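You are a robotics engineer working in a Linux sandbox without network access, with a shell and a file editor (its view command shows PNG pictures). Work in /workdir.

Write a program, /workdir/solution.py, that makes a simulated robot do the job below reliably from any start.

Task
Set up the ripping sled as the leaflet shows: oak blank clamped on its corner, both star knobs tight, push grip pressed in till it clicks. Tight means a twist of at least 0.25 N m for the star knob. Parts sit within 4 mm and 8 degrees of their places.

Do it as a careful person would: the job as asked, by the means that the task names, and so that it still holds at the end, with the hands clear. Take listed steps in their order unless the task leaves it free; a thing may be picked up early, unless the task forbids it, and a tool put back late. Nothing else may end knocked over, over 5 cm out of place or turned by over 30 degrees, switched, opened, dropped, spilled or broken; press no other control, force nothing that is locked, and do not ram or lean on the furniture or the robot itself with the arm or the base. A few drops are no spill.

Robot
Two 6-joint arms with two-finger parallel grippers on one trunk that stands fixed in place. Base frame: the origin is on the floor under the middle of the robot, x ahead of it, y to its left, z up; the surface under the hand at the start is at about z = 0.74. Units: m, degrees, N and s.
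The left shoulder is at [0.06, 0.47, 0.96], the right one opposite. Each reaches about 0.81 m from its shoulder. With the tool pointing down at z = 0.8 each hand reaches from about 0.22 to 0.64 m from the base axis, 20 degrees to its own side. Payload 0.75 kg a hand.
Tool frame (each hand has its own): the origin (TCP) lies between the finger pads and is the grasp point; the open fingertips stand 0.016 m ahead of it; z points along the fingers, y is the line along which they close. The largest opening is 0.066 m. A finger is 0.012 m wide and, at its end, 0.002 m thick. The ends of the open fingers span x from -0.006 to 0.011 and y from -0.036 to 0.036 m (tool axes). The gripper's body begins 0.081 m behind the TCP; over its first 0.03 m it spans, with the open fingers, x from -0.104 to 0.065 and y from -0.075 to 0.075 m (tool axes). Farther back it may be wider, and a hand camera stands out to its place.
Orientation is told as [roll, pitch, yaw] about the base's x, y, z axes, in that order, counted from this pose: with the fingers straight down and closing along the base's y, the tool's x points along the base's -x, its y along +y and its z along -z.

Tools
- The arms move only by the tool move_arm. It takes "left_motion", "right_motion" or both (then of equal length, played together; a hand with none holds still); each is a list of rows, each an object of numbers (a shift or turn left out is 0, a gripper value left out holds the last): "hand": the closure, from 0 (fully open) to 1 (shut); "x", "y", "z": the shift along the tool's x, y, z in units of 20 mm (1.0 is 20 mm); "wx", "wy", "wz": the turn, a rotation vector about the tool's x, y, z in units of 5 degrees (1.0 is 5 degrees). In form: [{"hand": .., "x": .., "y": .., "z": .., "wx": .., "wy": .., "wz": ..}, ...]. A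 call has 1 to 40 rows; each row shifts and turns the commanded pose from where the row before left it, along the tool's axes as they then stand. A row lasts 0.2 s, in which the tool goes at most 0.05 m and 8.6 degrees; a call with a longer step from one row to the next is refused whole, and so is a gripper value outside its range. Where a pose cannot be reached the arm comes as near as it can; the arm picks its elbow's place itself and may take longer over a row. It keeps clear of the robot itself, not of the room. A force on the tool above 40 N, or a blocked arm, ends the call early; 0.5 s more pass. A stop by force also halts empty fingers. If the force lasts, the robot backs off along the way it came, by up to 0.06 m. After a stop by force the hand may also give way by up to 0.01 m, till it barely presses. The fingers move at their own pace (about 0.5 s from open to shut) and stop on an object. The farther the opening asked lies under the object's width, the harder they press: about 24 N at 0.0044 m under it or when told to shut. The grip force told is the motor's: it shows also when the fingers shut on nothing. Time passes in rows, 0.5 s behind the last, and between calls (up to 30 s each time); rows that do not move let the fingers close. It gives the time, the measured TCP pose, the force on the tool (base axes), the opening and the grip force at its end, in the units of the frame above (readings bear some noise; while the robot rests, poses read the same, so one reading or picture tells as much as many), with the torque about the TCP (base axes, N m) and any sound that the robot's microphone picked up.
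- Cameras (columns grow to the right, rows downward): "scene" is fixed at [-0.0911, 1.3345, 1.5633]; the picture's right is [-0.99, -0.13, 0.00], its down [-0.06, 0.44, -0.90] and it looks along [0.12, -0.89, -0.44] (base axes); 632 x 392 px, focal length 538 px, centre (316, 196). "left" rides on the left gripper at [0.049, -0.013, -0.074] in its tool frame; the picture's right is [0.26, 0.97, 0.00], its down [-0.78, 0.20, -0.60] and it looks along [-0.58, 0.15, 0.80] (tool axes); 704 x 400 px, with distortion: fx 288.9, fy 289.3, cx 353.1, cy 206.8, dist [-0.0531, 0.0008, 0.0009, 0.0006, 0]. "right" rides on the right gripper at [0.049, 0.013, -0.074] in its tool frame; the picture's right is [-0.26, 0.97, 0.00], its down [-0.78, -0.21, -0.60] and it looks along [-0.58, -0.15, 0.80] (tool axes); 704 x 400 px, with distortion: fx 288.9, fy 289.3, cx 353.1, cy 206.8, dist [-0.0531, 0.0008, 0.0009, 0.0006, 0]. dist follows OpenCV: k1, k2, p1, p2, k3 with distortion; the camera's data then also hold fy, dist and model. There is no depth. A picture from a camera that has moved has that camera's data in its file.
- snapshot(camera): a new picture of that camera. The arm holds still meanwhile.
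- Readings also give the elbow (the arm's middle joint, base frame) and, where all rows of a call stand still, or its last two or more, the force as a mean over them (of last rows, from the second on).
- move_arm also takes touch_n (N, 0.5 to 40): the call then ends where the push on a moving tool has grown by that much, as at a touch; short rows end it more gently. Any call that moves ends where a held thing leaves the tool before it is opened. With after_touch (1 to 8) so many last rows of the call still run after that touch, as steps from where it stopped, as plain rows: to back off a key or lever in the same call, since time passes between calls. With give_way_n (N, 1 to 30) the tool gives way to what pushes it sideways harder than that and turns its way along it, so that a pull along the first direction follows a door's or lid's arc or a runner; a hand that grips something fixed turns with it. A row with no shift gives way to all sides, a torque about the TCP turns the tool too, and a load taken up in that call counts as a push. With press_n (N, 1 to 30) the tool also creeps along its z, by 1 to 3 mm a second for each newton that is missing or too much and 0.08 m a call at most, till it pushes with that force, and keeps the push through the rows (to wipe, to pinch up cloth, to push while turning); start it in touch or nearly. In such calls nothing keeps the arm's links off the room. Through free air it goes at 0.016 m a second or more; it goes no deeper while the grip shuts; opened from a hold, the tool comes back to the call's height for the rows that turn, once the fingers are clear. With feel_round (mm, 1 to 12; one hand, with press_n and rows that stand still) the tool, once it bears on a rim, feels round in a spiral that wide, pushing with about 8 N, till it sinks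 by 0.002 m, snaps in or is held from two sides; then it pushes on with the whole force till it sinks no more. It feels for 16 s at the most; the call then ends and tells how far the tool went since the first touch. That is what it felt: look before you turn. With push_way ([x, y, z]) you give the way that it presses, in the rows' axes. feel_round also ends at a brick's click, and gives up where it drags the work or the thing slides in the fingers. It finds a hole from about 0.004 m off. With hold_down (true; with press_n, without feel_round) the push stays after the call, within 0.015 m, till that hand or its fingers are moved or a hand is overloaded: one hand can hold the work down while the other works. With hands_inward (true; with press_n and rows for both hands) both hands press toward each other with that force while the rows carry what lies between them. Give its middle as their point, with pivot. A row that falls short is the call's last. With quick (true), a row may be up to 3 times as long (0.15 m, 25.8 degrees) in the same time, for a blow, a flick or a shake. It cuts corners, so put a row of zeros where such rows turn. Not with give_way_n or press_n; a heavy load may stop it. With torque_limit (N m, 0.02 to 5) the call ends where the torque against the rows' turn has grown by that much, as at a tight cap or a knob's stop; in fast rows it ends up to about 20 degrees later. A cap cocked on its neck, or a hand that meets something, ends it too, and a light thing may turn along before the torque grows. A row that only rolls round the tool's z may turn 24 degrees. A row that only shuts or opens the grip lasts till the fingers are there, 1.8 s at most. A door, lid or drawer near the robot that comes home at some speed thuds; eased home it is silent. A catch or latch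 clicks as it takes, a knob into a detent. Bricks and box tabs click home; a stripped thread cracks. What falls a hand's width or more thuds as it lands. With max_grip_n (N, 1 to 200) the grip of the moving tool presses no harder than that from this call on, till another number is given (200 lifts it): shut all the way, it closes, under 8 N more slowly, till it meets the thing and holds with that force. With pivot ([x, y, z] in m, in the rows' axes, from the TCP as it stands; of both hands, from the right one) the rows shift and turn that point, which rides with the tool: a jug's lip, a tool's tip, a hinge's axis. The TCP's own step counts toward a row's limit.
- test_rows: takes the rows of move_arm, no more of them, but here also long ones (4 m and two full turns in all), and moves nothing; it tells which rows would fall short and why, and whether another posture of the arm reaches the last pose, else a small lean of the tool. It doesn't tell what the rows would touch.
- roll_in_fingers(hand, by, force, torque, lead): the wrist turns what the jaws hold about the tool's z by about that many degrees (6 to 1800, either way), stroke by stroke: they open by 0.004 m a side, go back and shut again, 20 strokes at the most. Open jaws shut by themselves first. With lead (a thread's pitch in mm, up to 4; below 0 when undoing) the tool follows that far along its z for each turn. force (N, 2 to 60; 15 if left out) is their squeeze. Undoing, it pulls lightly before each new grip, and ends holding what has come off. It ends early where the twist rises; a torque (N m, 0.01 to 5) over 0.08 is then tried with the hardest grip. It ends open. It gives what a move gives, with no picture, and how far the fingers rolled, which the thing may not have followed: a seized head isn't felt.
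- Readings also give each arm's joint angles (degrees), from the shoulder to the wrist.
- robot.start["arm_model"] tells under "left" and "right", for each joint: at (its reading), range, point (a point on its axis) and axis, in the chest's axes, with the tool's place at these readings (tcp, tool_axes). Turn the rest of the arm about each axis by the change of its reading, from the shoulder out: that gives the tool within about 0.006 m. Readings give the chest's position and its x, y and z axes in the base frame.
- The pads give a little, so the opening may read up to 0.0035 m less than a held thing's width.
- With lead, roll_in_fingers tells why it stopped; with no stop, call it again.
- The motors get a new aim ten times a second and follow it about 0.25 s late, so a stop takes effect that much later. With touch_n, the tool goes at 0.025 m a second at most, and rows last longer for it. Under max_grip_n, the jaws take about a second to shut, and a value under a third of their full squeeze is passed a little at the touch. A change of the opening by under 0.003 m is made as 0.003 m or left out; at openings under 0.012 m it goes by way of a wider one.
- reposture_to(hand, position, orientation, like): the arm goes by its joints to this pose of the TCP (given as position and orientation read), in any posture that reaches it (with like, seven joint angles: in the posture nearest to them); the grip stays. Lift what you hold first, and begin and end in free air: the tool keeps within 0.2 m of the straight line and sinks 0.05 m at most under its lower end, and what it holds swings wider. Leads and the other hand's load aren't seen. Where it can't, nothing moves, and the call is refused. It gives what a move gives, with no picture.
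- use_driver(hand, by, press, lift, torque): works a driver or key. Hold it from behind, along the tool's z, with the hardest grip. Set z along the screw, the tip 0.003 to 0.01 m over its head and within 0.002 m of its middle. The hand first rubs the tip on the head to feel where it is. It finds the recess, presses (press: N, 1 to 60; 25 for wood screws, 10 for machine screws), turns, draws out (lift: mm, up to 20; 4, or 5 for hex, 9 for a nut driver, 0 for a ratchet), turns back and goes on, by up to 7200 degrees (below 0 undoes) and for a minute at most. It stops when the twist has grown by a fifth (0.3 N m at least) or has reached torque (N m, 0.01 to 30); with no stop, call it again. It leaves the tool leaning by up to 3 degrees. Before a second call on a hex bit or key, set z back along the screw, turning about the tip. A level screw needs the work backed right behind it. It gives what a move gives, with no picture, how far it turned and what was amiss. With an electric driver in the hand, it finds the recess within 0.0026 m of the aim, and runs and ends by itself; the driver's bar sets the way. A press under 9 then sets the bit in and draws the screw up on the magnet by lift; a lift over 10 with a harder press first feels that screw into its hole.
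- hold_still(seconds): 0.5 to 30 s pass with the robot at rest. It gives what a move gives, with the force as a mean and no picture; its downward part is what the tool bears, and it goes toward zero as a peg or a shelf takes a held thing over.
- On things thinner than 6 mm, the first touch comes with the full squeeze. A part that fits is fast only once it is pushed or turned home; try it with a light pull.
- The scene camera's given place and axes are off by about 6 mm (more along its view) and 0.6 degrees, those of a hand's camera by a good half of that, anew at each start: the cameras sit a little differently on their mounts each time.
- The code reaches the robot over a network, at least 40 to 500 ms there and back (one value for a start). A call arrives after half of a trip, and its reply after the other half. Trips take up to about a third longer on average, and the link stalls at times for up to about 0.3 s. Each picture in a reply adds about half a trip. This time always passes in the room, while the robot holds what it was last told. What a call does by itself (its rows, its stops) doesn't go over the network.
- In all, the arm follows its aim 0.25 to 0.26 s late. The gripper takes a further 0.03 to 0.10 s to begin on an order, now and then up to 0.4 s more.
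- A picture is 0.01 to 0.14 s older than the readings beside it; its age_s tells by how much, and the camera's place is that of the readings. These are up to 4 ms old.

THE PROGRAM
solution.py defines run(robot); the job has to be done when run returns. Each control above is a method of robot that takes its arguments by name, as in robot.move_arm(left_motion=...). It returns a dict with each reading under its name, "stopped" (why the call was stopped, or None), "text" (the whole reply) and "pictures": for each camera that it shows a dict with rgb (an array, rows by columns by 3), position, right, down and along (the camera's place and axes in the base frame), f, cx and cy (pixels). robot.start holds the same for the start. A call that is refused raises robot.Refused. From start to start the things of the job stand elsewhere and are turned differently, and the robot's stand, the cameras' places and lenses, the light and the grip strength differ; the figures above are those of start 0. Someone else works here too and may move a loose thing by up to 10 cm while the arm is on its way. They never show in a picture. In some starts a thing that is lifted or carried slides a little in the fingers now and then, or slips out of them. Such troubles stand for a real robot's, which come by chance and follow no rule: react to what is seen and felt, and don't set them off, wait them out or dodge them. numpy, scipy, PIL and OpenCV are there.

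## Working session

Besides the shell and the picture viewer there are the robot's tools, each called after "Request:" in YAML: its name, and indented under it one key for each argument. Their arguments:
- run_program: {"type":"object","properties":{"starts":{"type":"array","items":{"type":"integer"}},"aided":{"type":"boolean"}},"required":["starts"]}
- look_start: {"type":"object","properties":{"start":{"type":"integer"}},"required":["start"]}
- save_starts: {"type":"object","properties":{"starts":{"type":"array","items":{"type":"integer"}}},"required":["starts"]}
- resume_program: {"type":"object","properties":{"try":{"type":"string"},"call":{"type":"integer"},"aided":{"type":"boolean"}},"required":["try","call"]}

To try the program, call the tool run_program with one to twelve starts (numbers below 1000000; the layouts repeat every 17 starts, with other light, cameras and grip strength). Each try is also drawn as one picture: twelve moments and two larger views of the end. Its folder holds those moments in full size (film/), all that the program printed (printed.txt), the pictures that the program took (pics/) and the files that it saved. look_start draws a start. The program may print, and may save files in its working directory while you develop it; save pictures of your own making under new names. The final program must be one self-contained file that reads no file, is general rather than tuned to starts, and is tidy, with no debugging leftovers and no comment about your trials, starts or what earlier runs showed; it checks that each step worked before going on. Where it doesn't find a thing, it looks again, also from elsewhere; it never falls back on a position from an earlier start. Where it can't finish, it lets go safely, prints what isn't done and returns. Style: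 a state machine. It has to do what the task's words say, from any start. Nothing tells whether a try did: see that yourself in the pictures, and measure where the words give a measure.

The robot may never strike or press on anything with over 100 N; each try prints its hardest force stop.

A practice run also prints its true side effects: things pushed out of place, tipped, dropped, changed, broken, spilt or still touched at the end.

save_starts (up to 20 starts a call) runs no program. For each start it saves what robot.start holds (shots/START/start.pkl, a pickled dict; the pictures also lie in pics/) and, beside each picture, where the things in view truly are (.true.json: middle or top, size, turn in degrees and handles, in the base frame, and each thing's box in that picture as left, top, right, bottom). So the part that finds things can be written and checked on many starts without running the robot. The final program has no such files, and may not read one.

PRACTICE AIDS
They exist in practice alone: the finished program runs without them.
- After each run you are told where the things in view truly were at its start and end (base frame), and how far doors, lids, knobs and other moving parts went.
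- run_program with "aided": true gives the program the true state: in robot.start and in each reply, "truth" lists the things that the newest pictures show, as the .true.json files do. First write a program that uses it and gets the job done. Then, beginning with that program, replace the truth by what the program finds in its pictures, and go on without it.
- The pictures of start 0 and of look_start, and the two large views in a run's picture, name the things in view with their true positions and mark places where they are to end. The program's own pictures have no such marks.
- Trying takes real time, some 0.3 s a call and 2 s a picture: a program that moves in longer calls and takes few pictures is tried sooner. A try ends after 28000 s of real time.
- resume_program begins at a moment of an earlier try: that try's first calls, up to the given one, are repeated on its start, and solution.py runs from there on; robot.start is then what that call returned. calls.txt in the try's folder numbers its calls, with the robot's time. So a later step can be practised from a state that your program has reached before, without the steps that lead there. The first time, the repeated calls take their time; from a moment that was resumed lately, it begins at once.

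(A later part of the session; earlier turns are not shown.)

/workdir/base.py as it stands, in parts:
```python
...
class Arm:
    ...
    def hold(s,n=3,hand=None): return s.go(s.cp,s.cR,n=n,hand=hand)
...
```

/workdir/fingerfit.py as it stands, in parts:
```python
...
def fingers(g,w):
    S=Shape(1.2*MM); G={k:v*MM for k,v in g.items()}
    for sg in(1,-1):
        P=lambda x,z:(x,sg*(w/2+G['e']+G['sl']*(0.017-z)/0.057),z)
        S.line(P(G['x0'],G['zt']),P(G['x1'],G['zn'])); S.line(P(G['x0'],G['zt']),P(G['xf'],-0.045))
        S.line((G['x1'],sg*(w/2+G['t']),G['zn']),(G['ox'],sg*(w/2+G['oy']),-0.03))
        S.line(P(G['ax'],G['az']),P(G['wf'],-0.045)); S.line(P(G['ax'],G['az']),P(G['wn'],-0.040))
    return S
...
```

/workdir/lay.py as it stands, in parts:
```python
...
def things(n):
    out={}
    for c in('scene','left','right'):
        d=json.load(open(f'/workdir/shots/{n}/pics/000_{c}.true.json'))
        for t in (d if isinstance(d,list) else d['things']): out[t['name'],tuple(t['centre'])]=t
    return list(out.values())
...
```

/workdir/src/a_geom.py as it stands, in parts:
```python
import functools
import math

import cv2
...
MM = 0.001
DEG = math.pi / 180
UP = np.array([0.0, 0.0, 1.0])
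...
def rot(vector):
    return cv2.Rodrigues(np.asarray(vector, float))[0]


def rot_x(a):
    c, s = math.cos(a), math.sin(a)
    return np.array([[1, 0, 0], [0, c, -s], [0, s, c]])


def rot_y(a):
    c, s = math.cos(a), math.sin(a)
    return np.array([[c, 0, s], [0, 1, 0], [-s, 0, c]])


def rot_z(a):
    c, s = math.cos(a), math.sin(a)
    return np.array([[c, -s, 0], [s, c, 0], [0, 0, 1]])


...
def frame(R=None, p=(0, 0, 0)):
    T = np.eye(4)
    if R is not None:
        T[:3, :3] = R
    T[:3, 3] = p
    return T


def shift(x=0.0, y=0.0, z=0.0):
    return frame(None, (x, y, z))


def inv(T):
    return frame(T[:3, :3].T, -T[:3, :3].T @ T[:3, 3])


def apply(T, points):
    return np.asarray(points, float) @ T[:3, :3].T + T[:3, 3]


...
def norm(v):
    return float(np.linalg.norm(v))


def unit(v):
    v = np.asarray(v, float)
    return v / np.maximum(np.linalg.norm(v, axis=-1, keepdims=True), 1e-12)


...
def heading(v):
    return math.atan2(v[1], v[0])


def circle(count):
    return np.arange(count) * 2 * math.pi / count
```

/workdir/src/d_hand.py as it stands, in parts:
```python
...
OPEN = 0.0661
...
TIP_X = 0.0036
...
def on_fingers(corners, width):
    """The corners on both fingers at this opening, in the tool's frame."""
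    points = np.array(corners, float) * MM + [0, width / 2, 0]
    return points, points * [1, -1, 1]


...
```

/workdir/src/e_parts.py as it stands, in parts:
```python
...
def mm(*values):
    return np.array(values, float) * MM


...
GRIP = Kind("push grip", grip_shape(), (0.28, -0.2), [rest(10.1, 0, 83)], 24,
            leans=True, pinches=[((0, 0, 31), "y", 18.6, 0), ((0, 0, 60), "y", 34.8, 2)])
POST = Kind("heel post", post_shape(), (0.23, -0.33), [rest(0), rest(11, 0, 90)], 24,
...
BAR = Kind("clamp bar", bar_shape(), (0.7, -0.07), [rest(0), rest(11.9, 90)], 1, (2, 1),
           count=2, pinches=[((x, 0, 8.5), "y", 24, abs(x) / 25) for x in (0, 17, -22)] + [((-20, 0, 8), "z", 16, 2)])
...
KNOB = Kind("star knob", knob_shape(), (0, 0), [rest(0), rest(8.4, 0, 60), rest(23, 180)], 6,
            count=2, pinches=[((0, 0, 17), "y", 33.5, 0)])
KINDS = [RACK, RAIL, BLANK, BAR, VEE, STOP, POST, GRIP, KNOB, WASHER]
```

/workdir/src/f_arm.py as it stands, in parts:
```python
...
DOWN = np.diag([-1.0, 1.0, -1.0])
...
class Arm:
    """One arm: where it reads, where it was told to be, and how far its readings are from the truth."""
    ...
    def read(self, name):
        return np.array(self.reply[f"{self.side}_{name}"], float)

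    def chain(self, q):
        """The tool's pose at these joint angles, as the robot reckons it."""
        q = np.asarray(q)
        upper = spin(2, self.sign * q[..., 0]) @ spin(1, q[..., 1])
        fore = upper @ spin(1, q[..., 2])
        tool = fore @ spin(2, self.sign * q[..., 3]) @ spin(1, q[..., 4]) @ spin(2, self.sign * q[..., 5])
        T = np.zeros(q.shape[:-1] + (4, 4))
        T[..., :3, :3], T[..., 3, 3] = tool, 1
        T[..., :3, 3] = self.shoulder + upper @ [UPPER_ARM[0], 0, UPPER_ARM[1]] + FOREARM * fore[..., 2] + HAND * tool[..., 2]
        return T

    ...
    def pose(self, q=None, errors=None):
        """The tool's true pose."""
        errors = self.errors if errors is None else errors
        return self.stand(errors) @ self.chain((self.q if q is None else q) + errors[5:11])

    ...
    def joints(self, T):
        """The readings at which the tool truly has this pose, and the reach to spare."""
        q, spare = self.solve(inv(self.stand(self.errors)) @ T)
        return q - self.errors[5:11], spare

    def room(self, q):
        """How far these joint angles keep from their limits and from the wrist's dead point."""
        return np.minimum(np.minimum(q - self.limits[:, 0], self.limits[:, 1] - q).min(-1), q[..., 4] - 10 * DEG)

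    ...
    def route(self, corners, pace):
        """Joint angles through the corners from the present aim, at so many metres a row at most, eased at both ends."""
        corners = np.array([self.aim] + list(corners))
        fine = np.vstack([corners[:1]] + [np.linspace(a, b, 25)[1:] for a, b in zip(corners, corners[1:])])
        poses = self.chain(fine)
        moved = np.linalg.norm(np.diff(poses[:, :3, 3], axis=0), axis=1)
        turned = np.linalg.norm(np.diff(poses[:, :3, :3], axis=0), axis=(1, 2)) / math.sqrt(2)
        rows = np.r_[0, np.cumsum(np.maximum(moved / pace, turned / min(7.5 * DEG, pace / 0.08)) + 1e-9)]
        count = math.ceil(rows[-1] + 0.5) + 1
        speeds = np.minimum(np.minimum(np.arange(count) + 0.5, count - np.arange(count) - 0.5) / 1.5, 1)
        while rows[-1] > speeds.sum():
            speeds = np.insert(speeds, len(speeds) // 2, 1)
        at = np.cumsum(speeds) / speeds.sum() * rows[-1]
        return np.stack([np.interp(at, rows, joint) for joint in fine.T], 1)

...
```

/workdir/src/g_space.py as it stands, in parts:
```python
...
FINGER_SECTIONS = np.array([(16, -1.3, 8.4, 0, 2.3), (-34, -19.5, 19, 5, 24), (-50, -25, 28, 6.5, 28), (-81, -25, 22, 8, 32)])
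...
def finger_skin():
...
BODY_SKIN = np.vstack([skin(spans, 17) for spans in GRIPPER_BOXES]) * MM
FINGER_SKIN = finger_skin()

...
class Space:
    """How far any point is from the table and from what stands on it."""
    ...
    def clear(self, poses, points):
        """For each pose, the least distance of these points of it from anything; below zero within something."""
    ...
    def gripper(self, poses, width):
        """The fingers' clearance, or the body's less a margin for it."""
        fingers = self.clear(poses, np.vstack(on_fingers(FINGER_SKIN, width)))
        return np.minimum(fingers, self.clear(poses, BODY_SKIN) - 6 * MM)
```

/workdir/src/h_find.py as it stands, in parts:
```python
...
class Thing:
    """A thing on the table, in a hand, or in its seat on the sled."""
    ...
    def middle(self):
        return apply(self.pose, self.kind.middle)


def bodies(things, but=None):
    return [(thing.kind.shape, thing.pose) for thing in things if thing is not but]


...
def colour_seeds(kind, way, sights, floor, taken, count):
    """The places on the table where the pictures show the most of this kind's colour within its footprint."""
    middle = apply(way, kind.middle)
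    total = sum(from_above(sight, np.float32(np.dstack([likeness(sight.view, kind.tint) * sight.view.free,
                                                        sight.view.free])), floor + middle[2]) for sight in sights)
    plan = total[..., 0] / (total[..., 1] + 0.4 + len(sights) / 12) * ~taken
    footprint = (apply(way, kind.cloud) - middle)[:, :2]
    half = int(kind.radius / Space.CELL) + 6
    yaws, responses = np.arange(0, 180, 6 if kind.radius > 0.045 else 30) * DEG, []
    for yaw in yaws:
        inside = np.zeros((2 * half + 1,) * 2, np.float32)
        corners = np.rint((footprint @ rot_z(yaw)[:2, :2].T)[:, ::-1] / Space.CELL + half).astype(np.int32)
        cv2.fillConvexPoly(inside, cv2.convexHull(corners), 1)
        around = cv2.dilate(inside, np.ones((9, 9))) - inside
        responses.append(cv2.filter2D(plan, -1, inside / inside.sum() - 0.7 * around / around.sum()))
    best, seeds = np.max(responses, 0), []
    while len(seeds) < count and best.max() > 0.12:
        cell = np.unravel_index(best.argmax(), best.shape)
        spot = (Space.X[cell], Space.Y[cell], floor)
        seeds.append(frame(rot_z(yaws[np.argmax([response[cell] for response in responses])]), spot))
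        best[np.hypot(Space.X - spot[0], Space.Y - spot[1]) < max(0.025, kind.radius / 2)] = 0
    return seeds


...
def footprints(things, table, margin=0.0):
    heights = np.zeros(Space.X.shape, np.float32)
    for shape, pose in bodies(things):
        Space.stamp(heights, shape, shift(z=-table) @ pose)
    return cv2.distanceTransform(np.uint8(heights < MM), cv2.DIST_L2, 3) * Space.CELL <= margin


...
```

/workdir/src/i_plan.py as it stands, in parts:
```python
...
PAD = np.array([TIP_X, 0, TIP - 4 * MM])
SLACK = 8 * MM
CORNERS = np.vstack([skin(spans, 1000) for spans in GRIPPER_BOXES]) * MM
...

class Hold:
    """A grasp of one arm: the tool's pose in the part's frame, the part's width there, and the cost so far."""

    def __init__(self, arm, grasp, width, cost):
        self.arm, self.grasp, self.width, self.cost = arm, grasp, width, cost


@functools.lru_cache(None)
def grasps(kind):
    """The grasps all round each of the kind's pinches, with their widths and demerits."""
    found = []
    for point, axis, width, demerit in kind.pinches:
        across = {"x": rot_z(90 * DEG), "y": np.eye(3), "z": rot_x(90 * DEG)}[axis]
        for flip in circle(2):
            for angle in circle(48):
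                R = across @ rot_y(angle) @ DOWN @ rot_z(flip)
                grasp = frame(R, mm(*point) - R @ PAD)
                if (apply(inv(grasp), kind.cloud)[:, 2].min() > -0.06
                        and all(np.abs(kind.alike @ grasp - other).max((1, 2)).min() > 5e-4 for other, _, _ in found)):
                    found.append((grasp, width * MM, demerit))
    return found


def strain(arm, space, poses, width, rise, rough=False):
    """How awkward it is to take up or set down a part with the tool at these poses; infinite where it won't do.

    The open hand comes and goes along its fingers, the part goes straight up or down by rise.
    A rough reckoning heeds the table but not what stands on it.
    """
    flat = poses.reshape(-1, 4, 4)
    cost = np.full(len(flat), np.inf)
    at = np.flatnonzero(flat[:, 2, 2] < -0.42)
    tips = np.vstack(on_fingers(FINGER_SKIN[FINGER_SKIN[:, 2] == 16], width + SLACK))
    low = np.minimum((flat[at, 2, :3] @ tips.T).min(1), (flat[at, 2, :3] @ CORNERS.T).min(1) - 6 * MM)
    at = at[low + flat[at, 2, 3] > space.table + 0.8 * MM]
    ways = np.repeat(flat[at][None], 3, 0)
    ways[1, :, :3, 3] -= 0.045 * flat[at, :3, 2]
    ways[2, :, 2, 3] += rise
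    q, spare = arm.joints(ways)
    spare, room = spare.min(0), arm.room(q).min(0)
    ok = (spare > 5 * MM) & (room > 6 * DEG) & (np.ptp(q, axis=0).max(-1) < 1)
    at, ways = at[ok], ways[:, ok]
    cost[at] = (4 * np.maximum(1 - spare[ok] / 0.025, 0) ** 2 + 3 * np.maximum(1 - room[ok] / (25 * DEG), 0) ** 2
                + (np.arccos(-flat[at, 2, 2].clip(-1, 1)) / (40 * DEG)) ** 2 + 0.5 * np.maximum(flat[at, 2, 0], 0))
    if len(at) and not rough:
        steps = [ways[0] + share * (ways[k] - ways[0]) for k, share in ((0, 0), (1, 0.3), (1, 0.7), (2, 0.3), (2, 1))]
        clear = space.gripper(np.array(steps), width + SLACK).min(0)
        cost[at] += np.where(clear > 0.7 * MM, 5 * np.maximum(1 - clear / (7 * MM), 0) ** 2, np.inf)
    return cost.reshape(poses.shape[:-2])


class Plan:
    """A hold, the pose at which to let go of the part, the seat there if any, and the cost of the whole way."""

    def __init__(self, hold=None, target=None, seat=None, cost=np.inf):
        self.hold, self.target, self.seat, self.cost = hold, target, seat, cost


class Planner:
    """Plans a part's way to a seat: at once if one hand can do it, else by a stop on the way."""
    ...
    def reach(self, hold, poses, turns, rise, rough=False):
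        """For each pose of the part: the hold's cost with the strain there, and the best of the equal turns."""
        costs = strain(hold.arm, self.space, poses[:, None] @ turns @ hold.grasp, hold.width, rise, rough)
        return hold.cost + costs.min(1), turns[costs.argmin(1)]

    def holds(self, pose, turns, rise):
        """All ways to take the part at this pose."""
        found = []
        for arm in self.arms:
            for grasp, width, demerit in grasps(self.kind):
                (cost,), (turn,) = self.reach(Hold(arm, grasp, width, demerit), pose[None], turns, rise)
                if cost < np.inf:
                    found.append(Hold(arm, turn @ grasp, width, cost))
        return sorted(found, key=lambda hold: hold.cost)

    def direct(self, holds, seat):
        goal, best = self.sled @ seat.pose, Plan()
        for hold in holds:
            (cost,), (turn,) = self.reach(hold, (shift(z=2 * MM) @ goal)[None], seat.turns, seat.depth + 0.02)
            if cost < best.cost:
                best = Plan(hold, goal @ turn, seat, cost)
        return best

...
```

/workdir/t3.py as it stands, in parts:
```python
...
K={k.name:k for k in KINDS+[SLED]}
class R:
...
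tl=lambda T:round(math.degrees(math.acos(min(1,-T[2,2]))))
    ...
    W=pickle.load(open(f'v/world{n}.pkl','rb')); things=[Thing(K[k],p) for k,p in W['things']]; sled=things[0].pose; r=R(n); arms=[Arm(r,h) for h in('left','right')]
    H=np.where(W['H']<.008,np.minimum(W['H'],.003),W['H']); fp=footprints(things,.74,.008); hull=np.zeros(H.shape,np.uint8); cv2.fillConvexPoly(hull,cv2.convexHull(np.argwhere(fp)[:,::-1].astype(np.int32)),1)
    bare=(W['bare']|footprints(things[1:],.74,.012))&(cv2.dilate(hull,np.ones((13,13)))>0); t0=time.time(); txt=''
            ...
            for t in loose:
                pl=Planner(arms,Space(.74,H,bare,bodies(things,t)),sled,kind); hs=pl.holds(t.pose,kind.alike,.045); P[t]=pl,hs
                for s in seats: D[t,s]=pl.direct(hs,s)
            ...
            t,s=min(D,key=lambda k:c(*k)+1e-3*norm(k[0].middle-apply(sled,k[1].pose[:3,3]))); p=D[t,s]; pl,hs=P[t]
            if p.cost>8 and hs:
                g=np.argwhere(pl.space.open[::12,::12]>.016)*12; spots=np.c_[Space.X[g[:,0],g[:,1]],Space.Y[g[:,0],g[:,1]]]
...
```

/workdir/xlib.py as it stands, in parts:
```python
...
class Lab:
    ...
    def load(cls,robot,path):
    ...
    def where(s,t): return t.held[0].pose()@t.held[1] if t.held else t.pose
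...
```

```bash
cd /workdir && ./py - <<'E'
s=open('src/f_arm.py').read()
s=s.replace("q[..., 4] - 10 * DEG)","q[..., 4])")
s=s.replace('''        rows = np.r_[0, np.cumsum(np.maximum(moved / pace, turned / min(7.5 * DEG, pace / 0.08)) + 1e-9)]''','''        turned = np.maximum(turned, 0.7 * np.abs(np.diff(fine, axis=0)).max(1))
        rows = np.r_[0, np.cumsum(np.maximum(moved / pace, turned / min(7.5 * DEG, pace / 0.08)) + 1e-9)]''')
open('src/f_arm.py','w').write(s)
s=open('src/i_plan.py').read()
s=s.replace("ways[1, :, :3, 3] -= 0.045 * flat","ways[1, :, :3, 3] -= 0.035 * flat").replace("room[ok] / (25 * DEG)","room[ok] / (28 * DEG)")
s=s.replace('''    def direct(self''','''    def skewed(self, pose):
        """Ways to take a part that is hard to reach with the fingers askew to its faces."""
        found = []
        for grasp, width, demerit in grasps(self.kind):
            tools = pose @ self.kind.alike @ grasp
            tools = tools[(tools[:, 2, 2] < -0.5) & (np.abs(tools[:, 2, 1]) < 0.2)]
            for tool, yaw, lean in itertools.product(tools, (-30, -15, 0, 15, 30), (-10, 0, 10)):
                pad = shift(*apply(tool, PAD))
                askew = pad @ frame(rot_z(yaw * DEG) @ rot(lean * DEG * unit(np.cross(tool[:3, 1], UP)))) @ inv(pad) @ tool
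                wide = width / math.cos(yaw * DEG) + 0.01 * math.tan(abs(yaw) * DEG) + abs(lean) * 0.2 * MM
                for arm in self.arms:
                    cost = demerit + abs(yaw) / 10 + abs(lean) / 5 + strain(arm, self.space, askew, wide, self.LIFT)
                    if cost < np.inf and wide < OPEN - SLACK:
                        found.append(Hold(arm, inv(pose) @ askew, wide, cost))
        return sorted(found, key=lambda hold: hold.cost)

    def direct(self''')
open('src/i_plan.py','w').write(s)
s=open('src/a_geom.py').read()
s=s.replace("import functools\n","import functools\nimport itertools\n")
open('src/a_geom.py','w').write(s)
s=open('t3.py').read()
s=s.replace("hs=pl.holds(t.pose,kind.alike,.045); P[t]=pl,hs","hs=pl.holds(t.pose,kind.alike,.045); P[t]=pl,hs")
s=s.replace("            if p.cost>8 and hs:","            if not hs: hs=pl.skewed(t.pose); txt+=' SKEW'\n            if p.cost>8 and hs:")
s=s.replace("H=np.where(W['H']<.008,np.minimum(W['H'],.003),W['H']);","H=W['H']*~(footprints(things,.74,.012)&(W['H']<.03));")
open('t3.py','w').write(s)
E
(./py t3.py 0 1 2 3 4 5 & ./py t3.py 6 7 8 9 10 11; wait)
```

```text
0 10s  |lock L0>0:1 L8~8:5 R0>0:0 |stop L0>0:0 R23>23:1 |grip R2~0:6 R46>38:3 |post R15>15:0 R38>38:3 |lank R1>45:1 | bar L15>15:3 L15~15:11 R0>0:1 |sher R2>0:0 R28>30:3 |knob R0>0:0 R30>30:2
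1 12s  |lock L0>0:1 L30>30:6 |stop L0>0:0 SKEW NOPLAN(0) |grip R47>38:6 |post R22>22:2 R30~30:10 L15>15:1 |lank L15>47:2 | bar L8>8:1 SKEW L45~45:20 R15>15:3 |sher R13>15:1 R43>45:7 |knob R15>15:1 SKEW NOPLAN(0)
2 7s  |lock R0>0:1 R15>15:3 |stop L15>15:1 R15>15:1 |grip R37>45:2 |post R0>0:0 R15>15:1 |lank R0>45:1 | bar L37>38:6 L0~0:6 R0>0:1 |sher R0>0:0 R7>8:0 |knob R0>0:0 R15>15:0
3 9s  |lock L30>30:6 L15~15:5 R15>15:2 |stop L22>23:1 R38>38:4 |grip R32~0:12 R45>38:3 |post R22>22:1 R45>45:5 |lank R7>45:1 | bar L45>45:6 SKEW L30~30:15 R8>8:2 |sher R7>8:0 R36>38:3 |knob R15>15:0 R30>30:2
4 9s  |lock L0>0:1 L30>30:6 |stop L0>0:0 L53~53:10 R8>8:0 |grip R38>45:4 |post R23>22:2 R53~52:17 L22>22:1 |lank L8>45:1 | bar L7>8:1 L7~8:10 R15>15:3 |sher R14>15:1 R44>45:7 |knob R23>22:1 SKEW NOPLAN(0)
5 8s  |lock L22>22:3 L0~0:6 R22>22:3 |stop L15>15:1 L30~30:6 R23>23:1 |grip SKEW NOPLAN(0) |post R15>15:0 R38>38:4 |lank R0>45:1 | bar L30>30:4 L7~8:8 R8>8:2 |sher R2>0:0 R20>23:2 |knob R0>0:0 R22>22:1
6 9s  |lock L0>0:0 L7>8:1 |stop L0>0:0 L38>38:4 |grip R0~15:8 L30>53:3 |post L23>22:1 R53>52:8 |lank L0>45:1 | bar L0>0:1 SKEW NOPLAN(0) |sher R44>45:4 L39>38:4 |knob L30>30:2 R38>38:3
7 10s  |lock L8>8:2 L23~22:6 R0>0:1 |stop L7>8:0 L8~8:4 R0>0:0 |grip R38>45:4 |post R38>38:4 R45>45:8 |lank L15>47:2 | bar L15>15:3 L23~23:12 R8>8:1 |sher R6>8:0 R37>38:4 |knob R7>8:0 R30>30:2
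8 10s  |lock L0>0:1 L37>38:5 |stop L0>0:0 L30~30:5 R8>8:0 |grip R43>52:4 |post R23>22:2 R30~30:11 L30>30:2 |lank L7>45:1 | bar L8>8:1 SKEW NOPLAN(0) |sher R14>15:1 R44>45:7 |knob R15>15:0 none
9 7s  |lock L22>22:3 L0~0:5 R15>15:2 |stop R8>8:0 L53>53:8 |grip R40>45:5 |post R15>15:0 R30>30:3 |lank R1>45:1 | bar L37>38:6 L0~0:8 R15>15:2 |sher R2>0:0 R28>30:2 |knob R0>0:0 R30>30:1
10 17s  |lock L0>0:1 L38>38:5 |stop L0>0:0 L23~23:6 R8>8:0 |grip R15~15:7 L46>38:3 |post R22>22:2 SKEW R61~60:21 L15>15:1 |lank L8>45:1 | bar L7>8:1 L45>45:9 |sher R14>15:1 R13>45:10 |knob R15>15:0 R45>45:3
11 10s  |lock R15>15:2 L8~8:6 R8>8:1 |stop L15>15:1 R30>30:2 |grip R16~1:7 R46>38:2 |post R7>8:0 R23>22:1 |lank R1>45:1 | bar L0~0:7 R8>8:1 SKEW L45~45:20 R15>15:2 |sher R1>0:0 R13>15:1 |knob R0>0:0 R15>15:0
```

```bash
cd /workdir && cat > t4.py <<'E'
import sys; sys.argv=sys.argv[:1]
from t3 import *
for n in range(12):
    W=pickle.load(open(f'v/world{n}.pkl','rb')); things=[Thing(K[k],p) for k,p in W['things']]; sled=things[0].pose; r=R(n); arms=[Arm(r,h) for h in('left','right')]
    H=W['H']*~(footprints(things,.74,.012)&(W['H']<.03))
    for t in things[3:]:
        d=min(norm((t.middle-a.shoulder)[:2]) for a in arms)
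        if d<.63: continue
        pl=Planner(arms,Space(.74,H,W['bare'],bodies(things,t)),sled,t.kind); hs=pl.holds(t.pose,t.kind.alike,.045)
        if hs and hs[0].cost<5: continue
        p0=Planner(arms,Space(.74,H*0,W['bare'],bodies(things[:1])),sled,t.kind); p1=Planner(arms,Space(.74,H*0,W['bare'],[]),sled,t.kind)
        f=lambda hs:f"{len(hs)}:{hs[0].cost:.1f}@{tl(t.pose@hs[0].grasp)}" if hs else '-'
        print(n,t.kind.name,t.middle[:2],f'd={d:.3f}',*[nm+' '+f(p.holds(t.pose,t.kind.alike,.045))+' skew '+f(p.skewed(t.pose))+' |' for nm,p in(('all',pl),('sled',p0),('empty',p1))])
        if not hs:
            a=min(arms,key=lambda a:norm((t.middle-a.shoulder)[:2])); az=heading(t.middle-a.shoulder); p=t.middle.copy(); p[2]=.74+max(q[0][2] for q in t.kind.pinches)*MM*(t.kind is not GRIP)+.013*(t.kind is GRIP)
            for tilt in(30,37,45,52,60):
                Rr=rot_z(az)@rot_y(-tilt*DEG)@DOWN; T=frame(Rr,p-Rr@PAD); q,sp=a.joints(T)
                print('     tilt',tilt,'spare %.0f q5 %.0f'%(sp/MM,q[4]/DEG),'body',[round(float(P.space.clear(T,BODY_SKIN)/MM)) for P in(pl,p0,p1)],end=';')
            print()
E
./py t4.py
```

```text
1 end stop [0.66 0.03] d=0.742 all - skew - | sled - skew - | empty - skew - |
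     tilt 30 spare -33 q5 61 body [42, 42, 42];     tilt 37 spare -11 q5 53 body [42, 42, 42];     tilt 45 spare 11 q5 32 body [41, 41, 42];     tilt 52 spare 27 q5 16 body [29, 29, 42];     tilt 60 spare 42 q5 1 body [14, 14, 28];
1 star knob [ 0.65 -0.05] d=0.724 all - skew - | sled - skew - | empty - skew - |
     tilt 30 spare -15 q5 58 body [34, 34, 42];     tilt 37 spare 6 q5 42 body [22, 22, 42];     tilt 45 spare 27 q5 23 body [8, 8, 28];     tilt 52 spare 43 q5 9 body [-4, -4, 16];     tilt 60 spare 56 q5 5 body [-18, -18, 2];
3 clamp bar [0.66 0.2 ] d=0.652 all - skew 66:6.1@30 | sled - skew 76:6.1@30 | empty - skew 76:6.1@30 |
     tilt 30 spare 56 q5 32 body [42, 42, 42];     tilt 37 spare 77 q5 19 body [25, 34, 34];     tilt 45 spare 97 q5 5 body [9, 20, 20];     tilt 52 spare 112 q5 7 body [2, 7, 7];     tilt 60 spare 124 q5 20 body [-14, -6, -6];
3 push grip [ 0.71 -0.28] d=0.679 all 17:5.1@32 skew - | sled 17:5.1@32 skew - | empty 17:5.1@32 skew - |
4 heel post [ 0.64 -0.01] d=0.741 all - skew 9:8.0@53 | sled 1:5.4@53 skew 14:5.4@53 | empty 3:5.2@53 skew 19:5.2@53 |
     tilt 30 spare -32 q5 62 body [39, 39, 42];     tilt 37 spare -10 q5 53 body [31, 31, 42];     tilt 45 spare 12 q5 32 body [23, 23, 42];     tilt 52 spare 29 q5 17 body [23, 23, 42];     tilt 60 spare 44 q5 2 body [13, 13, 38];
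4 star knob [0.62 0.08] d=0.688 all 2:6.2@37 skew 16:3.7@37 | sled 2:6.2@37 skew 16:3.7@37 | empty 5:2.4@37 skew 68:2.4@37 |
5 push grip [0.63 0.  ] d=0.738 all - skew - | sled - skew - | empty - skew - |
     tilt 30 spare -29 q5 58 body [24, 24, 42];     tilt 37 spare -8 q5 50 body [13, 13, 39];     tilt 45 spare 13 q5 28 body [4, 4, 25];     tilt 52 spare 28 q5 13 body [-8, -8, 13];     tilt 60 spare 41 q5 2 body [-22, -22, -1];
6 clamp bar [0.61 0.1 ] d=0.659 all - skew 6:8.6@38 | sled - skew 7:8.6@38 | empty - skew 16:8.6@38 |
     tilt 30 spare 50 q5 34 body [21, 21, 42];     tilt 37 spare 71 q5 20 body [14, 14, 34];     tilt 45 spare 91 q5 6 body [0, 0, 20];     tilt 52 spare 106 q5 6 body [-13, -13, 7];     tilt 60 spare 118 q5 19 body [-27, -27, -6];
8 clamp bar [0.65 0.12] d=0.683 all - skew - | sled - skew - | empty - skew - |
     tilt 30 spare 25 q5 41 body [26, 26, 42];     tilt 37 spare 46 q5 26 body [14, 14, 34];     tilt 45 spare 66 q5 11 body [0, 0, 20];     tilt 52 spare 81 q5 1 body [-12, -12, 7];     tilt 60 spare 94 q5 14 body [-27, -27, -6];
9 end stop [0.63 0.01] d=0.727 all 4:6.0@53 skew 12:5.5@53 | sled 5:6.0@53 skew 16:5.5@53 | empty 5:3.9@53 skew 21:3.9@53 |
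10 heel post [ 0.7  -0.09] d=0.742 all - skew 1:10.3@61 | sled - skew 2:10.3@61 | empty - skew 2:10.3@61 |
     tilt 30 spare -33 q5 62 body [42, 42, 42];     tilt 37 spare -11 q5 53 body [42, 42, 42];     tilt 45 spare 12 q5 32 body [42, 42, 42];     tilt 52 spare 28 q5 17 body [36, 42, 42];     tilt 60 spare 43 q5 2 body [21, 38, 38];
11 clamp bar [0.65 0.13] d=0.681 all - skew 2:10.2@45 | sled - skew 7:9.5@45 | empty - skew 7:9.5@45 |
     tilt 30 spare 27 q5 40 body [22, 42, 42];     tilt 37 spare 48 q5 26 body [8, 34, 34];     tilt 45 spare 69 q5 11 body [2, 20, 20];     tilt 52 spare 84 q5 1 body [-12, 7, 7];     tilt 60 spare 96 q5 15 body [-28, -6, -6];
```

```bash
cd /workdir
./py - <<'E'
s=open('src/e_parts.py').read()
s=s.replace('''pinches=[((0, 0, 31), "y", 18.6, 0), ((0, 0, 60), "y", 34.8, 2)])''','''pinches=[((0, 0, 21), "y", 21.6, 0), ((0, 0, 29), "y", 18.8, 0), ((0, 0, 61), "y", 34.8, 1)])''')
s=s.replace('''[((0, 0, 17), "y", 33.5, 0)]''','''[((0, 0, 18), "y", 35.2, 0)]''')
open('src/e_parts.py','w').write(s)

s=open('src/i_plan.py').read()
a=s.index('class Hold:'); b=s.index('class Plan:')
s=s[:a]+'''class Hold:
    """A grasp of one arm: the tool's pose in the part's frame, the part's width there, and the cost so far."""

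    def __init__(self, arm, kind, grasp, width, cost):
        self.arm, self.kind, self.grasp, self.width, self.cost = arm, kind, grasp, width, cost
        self.widest = np.abs(apply(inv(grasp), kind.cloud)[:, 1]).max() < width / 2 + 2 * MM or kind is BAR

    def way_out(self, tools):
        """The way that the open hand leaves the part: straight up where the part lets it, else along the fingers."""
        return np.where(self.widest & (np.abs(tools[..., 2:3, 1]) < 0.3), UP, -tools[..., :3, 2])


def between_fingers(points, width):
    """Whether the fingers, shut to this width, and the palm keep clear of these points in the tool's frame."""
    x, y, z = points.T / MM
    x0, x1, flare = (np.interp(-z, -FINGER_SECTIONS[:, 0], column) for column in FINGER_SECTIONS[:, 1:4].T)
    return z.min() > -60 and not ((z < 16) & (x > x0) & (x < x1) & (np.abs(y) > width / MM / 2 + flare + 0.8)).any()


@functools.lru_cache(None)
def grasps(kind):
    """The grasps all round each of the kind's pinches, with their widths and demerits."""
    found = []
    for point, axis, width, demerit in kind.pinches:
        across = {"x": rot_z(90 * DEG), "y": np.eye(3), "z": rot_x(90 * DEG)}[axis]
        for flip, angle in itertools.product(circle(2), circle(60)):
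            R = across @ rot_y(angle) @ DOWN @ rot_z(flip)
            grasp = frame(R, mm(*point) - R @ PAD)
            if (between_fingers(apply(inv(grasp), kind.cloud), width * MM)
                    and all(np.abs(kind.alike @ grasp - other).max((1, 2)).min() > 5e-4 for other, _, _ in found)):
                found.append((grasp, width * MM, demerit))
    return found


def strain(hold, space, tools, rise, rough=False):
    """How awkward it is to take up or set down a part with the tool at these poses; infinite where it won't do.

    The part goes straight up or down by rise. A rough reckoning heeds the table but not what stands on it.
    """
    flat = tools.reshape(-1, 4, 4)
    cost = np.full(len(flat), np.inf)
    at = np.flatnonzero(flat[:, 2, 2] < -0.42)
    tips = np.vstack(on_fingers(FINGER_SKIN[FINGER_SKIN[:, 2] == 16], hold.width + SLACK))
    low = np.minimum((flat[at, 2, :3] @ tips.T).min(1), (flat[at, 2, :3] @ CORNERS.T).min(1) - BODY_MARGIN)
    at = at[low + flat[at, 2, 3] > space.table + 0.8 * MM]
    if not len(at):
        return cost.reshape(tools.shape[:-2])
    ways = np.repeat(flat[at][None], 3, 0)
    ways[1, :, :3, 3] += 0.035 * hold.way_out(flat[at])
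    ways[2, :, 2, 3] += rise
    q, spare = hold.arm.joints(ways)
    spare, room = spare.min(0), hold.arm.room(q).min(0)
    ok = (spare > 5 * MM) & (room > 6 * DEG) & (np.ptp(q, axis=0).max(-1) < 1)
    at, ways = at[ok], ways[:, ok]
    cost[at] = (4 * np.maximum(1 - spare[ok] / 0.025, 0) ** 2 + 3 * np.maximum(1 - room[ok] / (28 * DEG), 0) ** 2
                + (np.arccos(-flat[at, 2, 2].clip(-1, 1)) / (40 * DEG)) ** 2 + 0.5 * np.maximum(flat[at, 2, 0], 0))
    if len(at) and not rough:
        steps = [ways[0] + share * (ways[k] - ways[0]) for k, share in ((0, 0), (1, 0.3), (1, 0.7), (2, 0.3), (2, 1))]
        clear = space.gripper(np.array(steps), hold.width + SLACK).min(0)
        cost[at] += np.where(clear > 0.7 * MM, 5 * np.maximum(1 - clear / (7 * MM), 0) ** 2, np.inf)
    return cost.reshape(tools.shape[:-2])


'''+s[b:]
s=s.replace("strain(hold.arm, self.space, poses[:, None] @ turns @ hold.grasp, hold.width, rise, rough)","strain(hold, self.space, poses[:, None] @ turns @ hold.grasp, rise, rough)")
s=s.replace("Hold(arm, grasp, width, demerit)","Hold(arm, self.kind, grasp, width, demerit)").replace("Hold(arm, turn @ grasp, width, cost)","Hold(arm, self.kind, turn @ grasp, width, cost)")
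a=s.index('    def skewed'); b=s.index('    def direct')
s=s[:a]+'''    def skewed(self, pose):
        """Ways to take a part that is hard to reach with the fingers askew to its faces."""
        found = []
        for grasp, width, demerit in grasps(self.kind):
            tools = pose @ self.kind.alike @ grasp
            for tool in tools[(tools[:, 2, 2] < -0.5) & (np.abs(tools[:, 2, 1]) < 0.13)]:
                pad, level = shift(*apply(tool, PAD)), unit(np.cross(tool[:3, 1], UP))
                for yaw, lean in itertools.product(np.radians([-32, -22, -11, 0, 11, 22, 32]), np.radians([-10, 0, 10])):
                    askew = pad @ frame(rot_z(yaw) @ rot(lean * level)) @ inv(pad) @ tool
                    across = apply(inv(askew) @ pose, self.kind.cloud)
                    wide = max(2 * np.abs(across[np.abs(across[:, 0] - TIP_X) < 7 * MM, 1]).max(), width)
                    for arm in self.arms:
                        hold = Hold(arm, self.kind, inv(pose) @ askew, wide, demerit + 6 * abs(yaw) + 12 * abs(lean))
                        hold.widest = True
                        hold.cost += strain(hold, self.space, askew, self.LIFT)
                        if hold.cost < np.inf and wide < OPEN - SLACK:
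                            found.append(hold)
        return sorted(found, key=lambda hold: hold.cost)

'''+s[b:]
open('src/i_plan.py','w').write(s)
s=open('src/g_space.py').read()
s=s.replace("BODY_SKIN) - 6 * MM)","BODY_SKIN) - BODY_MARGIN)").replace("FINGER_SKIN = finger_skin()","BODY_MARGIN = 4 * MM\nFINGER_SKIN = finger_skin()")
open('src/g_space.py','w').write(s)
s=open('src/h_find.py').read()
s=s.replace('''sight.view.free])), floor + middle[2]) for sight in sights)''','''sight.view.free])), level) for sight in sights)''').replace('''    middle = apply(way, kind.middle)
    total''','''    middle, level = apply(way, kind.middle), floor + np.median(apply(way, kind.cloud)[:, 2])
    total''')
open('src/h_find.py','w').write(s)
E
./py t4.py | cut -c1-200
```

```text
1 end stop [0.66 0.03] d=0.742 all - skew - | sled - skew - | empty - skew - |
     tilt 30 spare -33 q5 61 body [42, 42, 42];     tilt 37 spare -11 q5 53 body [42, 42, 42];     tilt 45 spare 11 q5 32 body [41, 41, 42];     tilt 52 spare 27 q5 16 body [29, 29, 42];     tilt 60 s
1 star knob [ 0.65 -0.05] d=0.724 all - skew - | sled - skew - | empty - skew - |
     tilt 30 spare -15 q5 58 body [35, 35, 42];     tilt 37 spare 6 q5 42 body [23, 23, 42];     tilt 45 spare 27 q5 23 body [9, 9, 30];     tilt 52 spare 43 q5 9 body [-3, -3, 18];     tilt 60 spare 
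3 clamp bar [0.66 0.2 ] d=0.652 all - skew 93:6.1@30 | sled - skew 105:6.1@30 | empty - skew 105:6.1@30 |
     tilt 30 spare 56 q5 32 body [42, 42, 42];     tilt 37 spare 77 q5 19 body [25, 34, 34];     tilt 45 spare 97 q5 5 body [9, 20, 20];     tilt 52 spare 112 q5 7 body [2, 7, 7];     tilt 60 spare 12
3 push grip [ 0.71 -0.28] d=0.679 all 23:5.1@32 skew - | sled 23:5.1@32 skew - | empty 23:5.1@32 skew - |
4 heel post [ 0.64 -0.01] d=0.741 all 2:5.3@60 skew 21:6.0@54 | sled 2:5.3@60 skew 22:6.0@54 | empty 3:5.2@60 skew 38:5.2@54 |
5 push grip [0.63 0.  ] d=0.738 all - skew - | sled - skew - | empty - skew - |
     tilt 30 spare -29 q5 58 body [24, 24, 42];     tilt 37 spare -8 q5 50 body [13, 13, 39];     tilt 45 spare 13 q5 28 body [4, 4, 25];     tilt 52 spare 28 q5 13 body [-8, -8, 13];     tilt 60 spar
6 clamp bar [0.61 0.1 ] d=0.659 all - skew 9:8.9@36 | sled - skew 11:8.9@36 | empty - skew 21:8.9@36 |
     tilt 30 spare 50 q5 34 body [21, 21, 42];     tilt 37 spare 71 q5 20 body [14, 14, 34];     tilt 45 spare 91 q5 6 body [0, 0, 20];     tilt 52 spare 106 q5 6 body [-13, -13, 7];     tilt 60 spare
8 clamp bar [0.65 0.12] d=0.683 all - skew - | sled - skew - | empty - skew - |
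     tilt 30 spare 25 q5 41 body [26, 26, 42];     tilt 37 spare 46 q5 26 body [14, 14, 34];     tilt 45 spare 66 q5 11 body [0, 0, 20];     tilt 52 spare 81 q5 1 body [-12, -12, 7];     tilt 60 spare
10 heel post [ 0.7  -0.09] d=0.742 all - skew 20:6.4@54 | sled - skew 21:6.4@54 | empty - skew 21:6.4@54 |
     tilt 30 spare -33 q5 62 body [42, 42, 42];     tilt 37 spare -11 q5 53 body [42, 42, 42];     tilt 45 spare 12 q5 32 body [42, 42, 42];     tilt 52 spare 28 q5 17 body [36, 42, 42];     tilt 60 s
11 clamp bar [0.65 0.13] d=0.681 all - skew 8:9.4@42 | sled - skew 12:9.4@42 | empty - skew 12:9.4@42 |
     tilt 30 spare 27 q5 40 body [22, 42, 42];     tilt 37 spare 48 q5 26 body [8, 34, 34];     tilt 45 spare 69 q5 11 body [2, 20, 20];     tilt 52 spare 84 q5 1 body [-12, 7, 7];     tilt 60 spare 9
```

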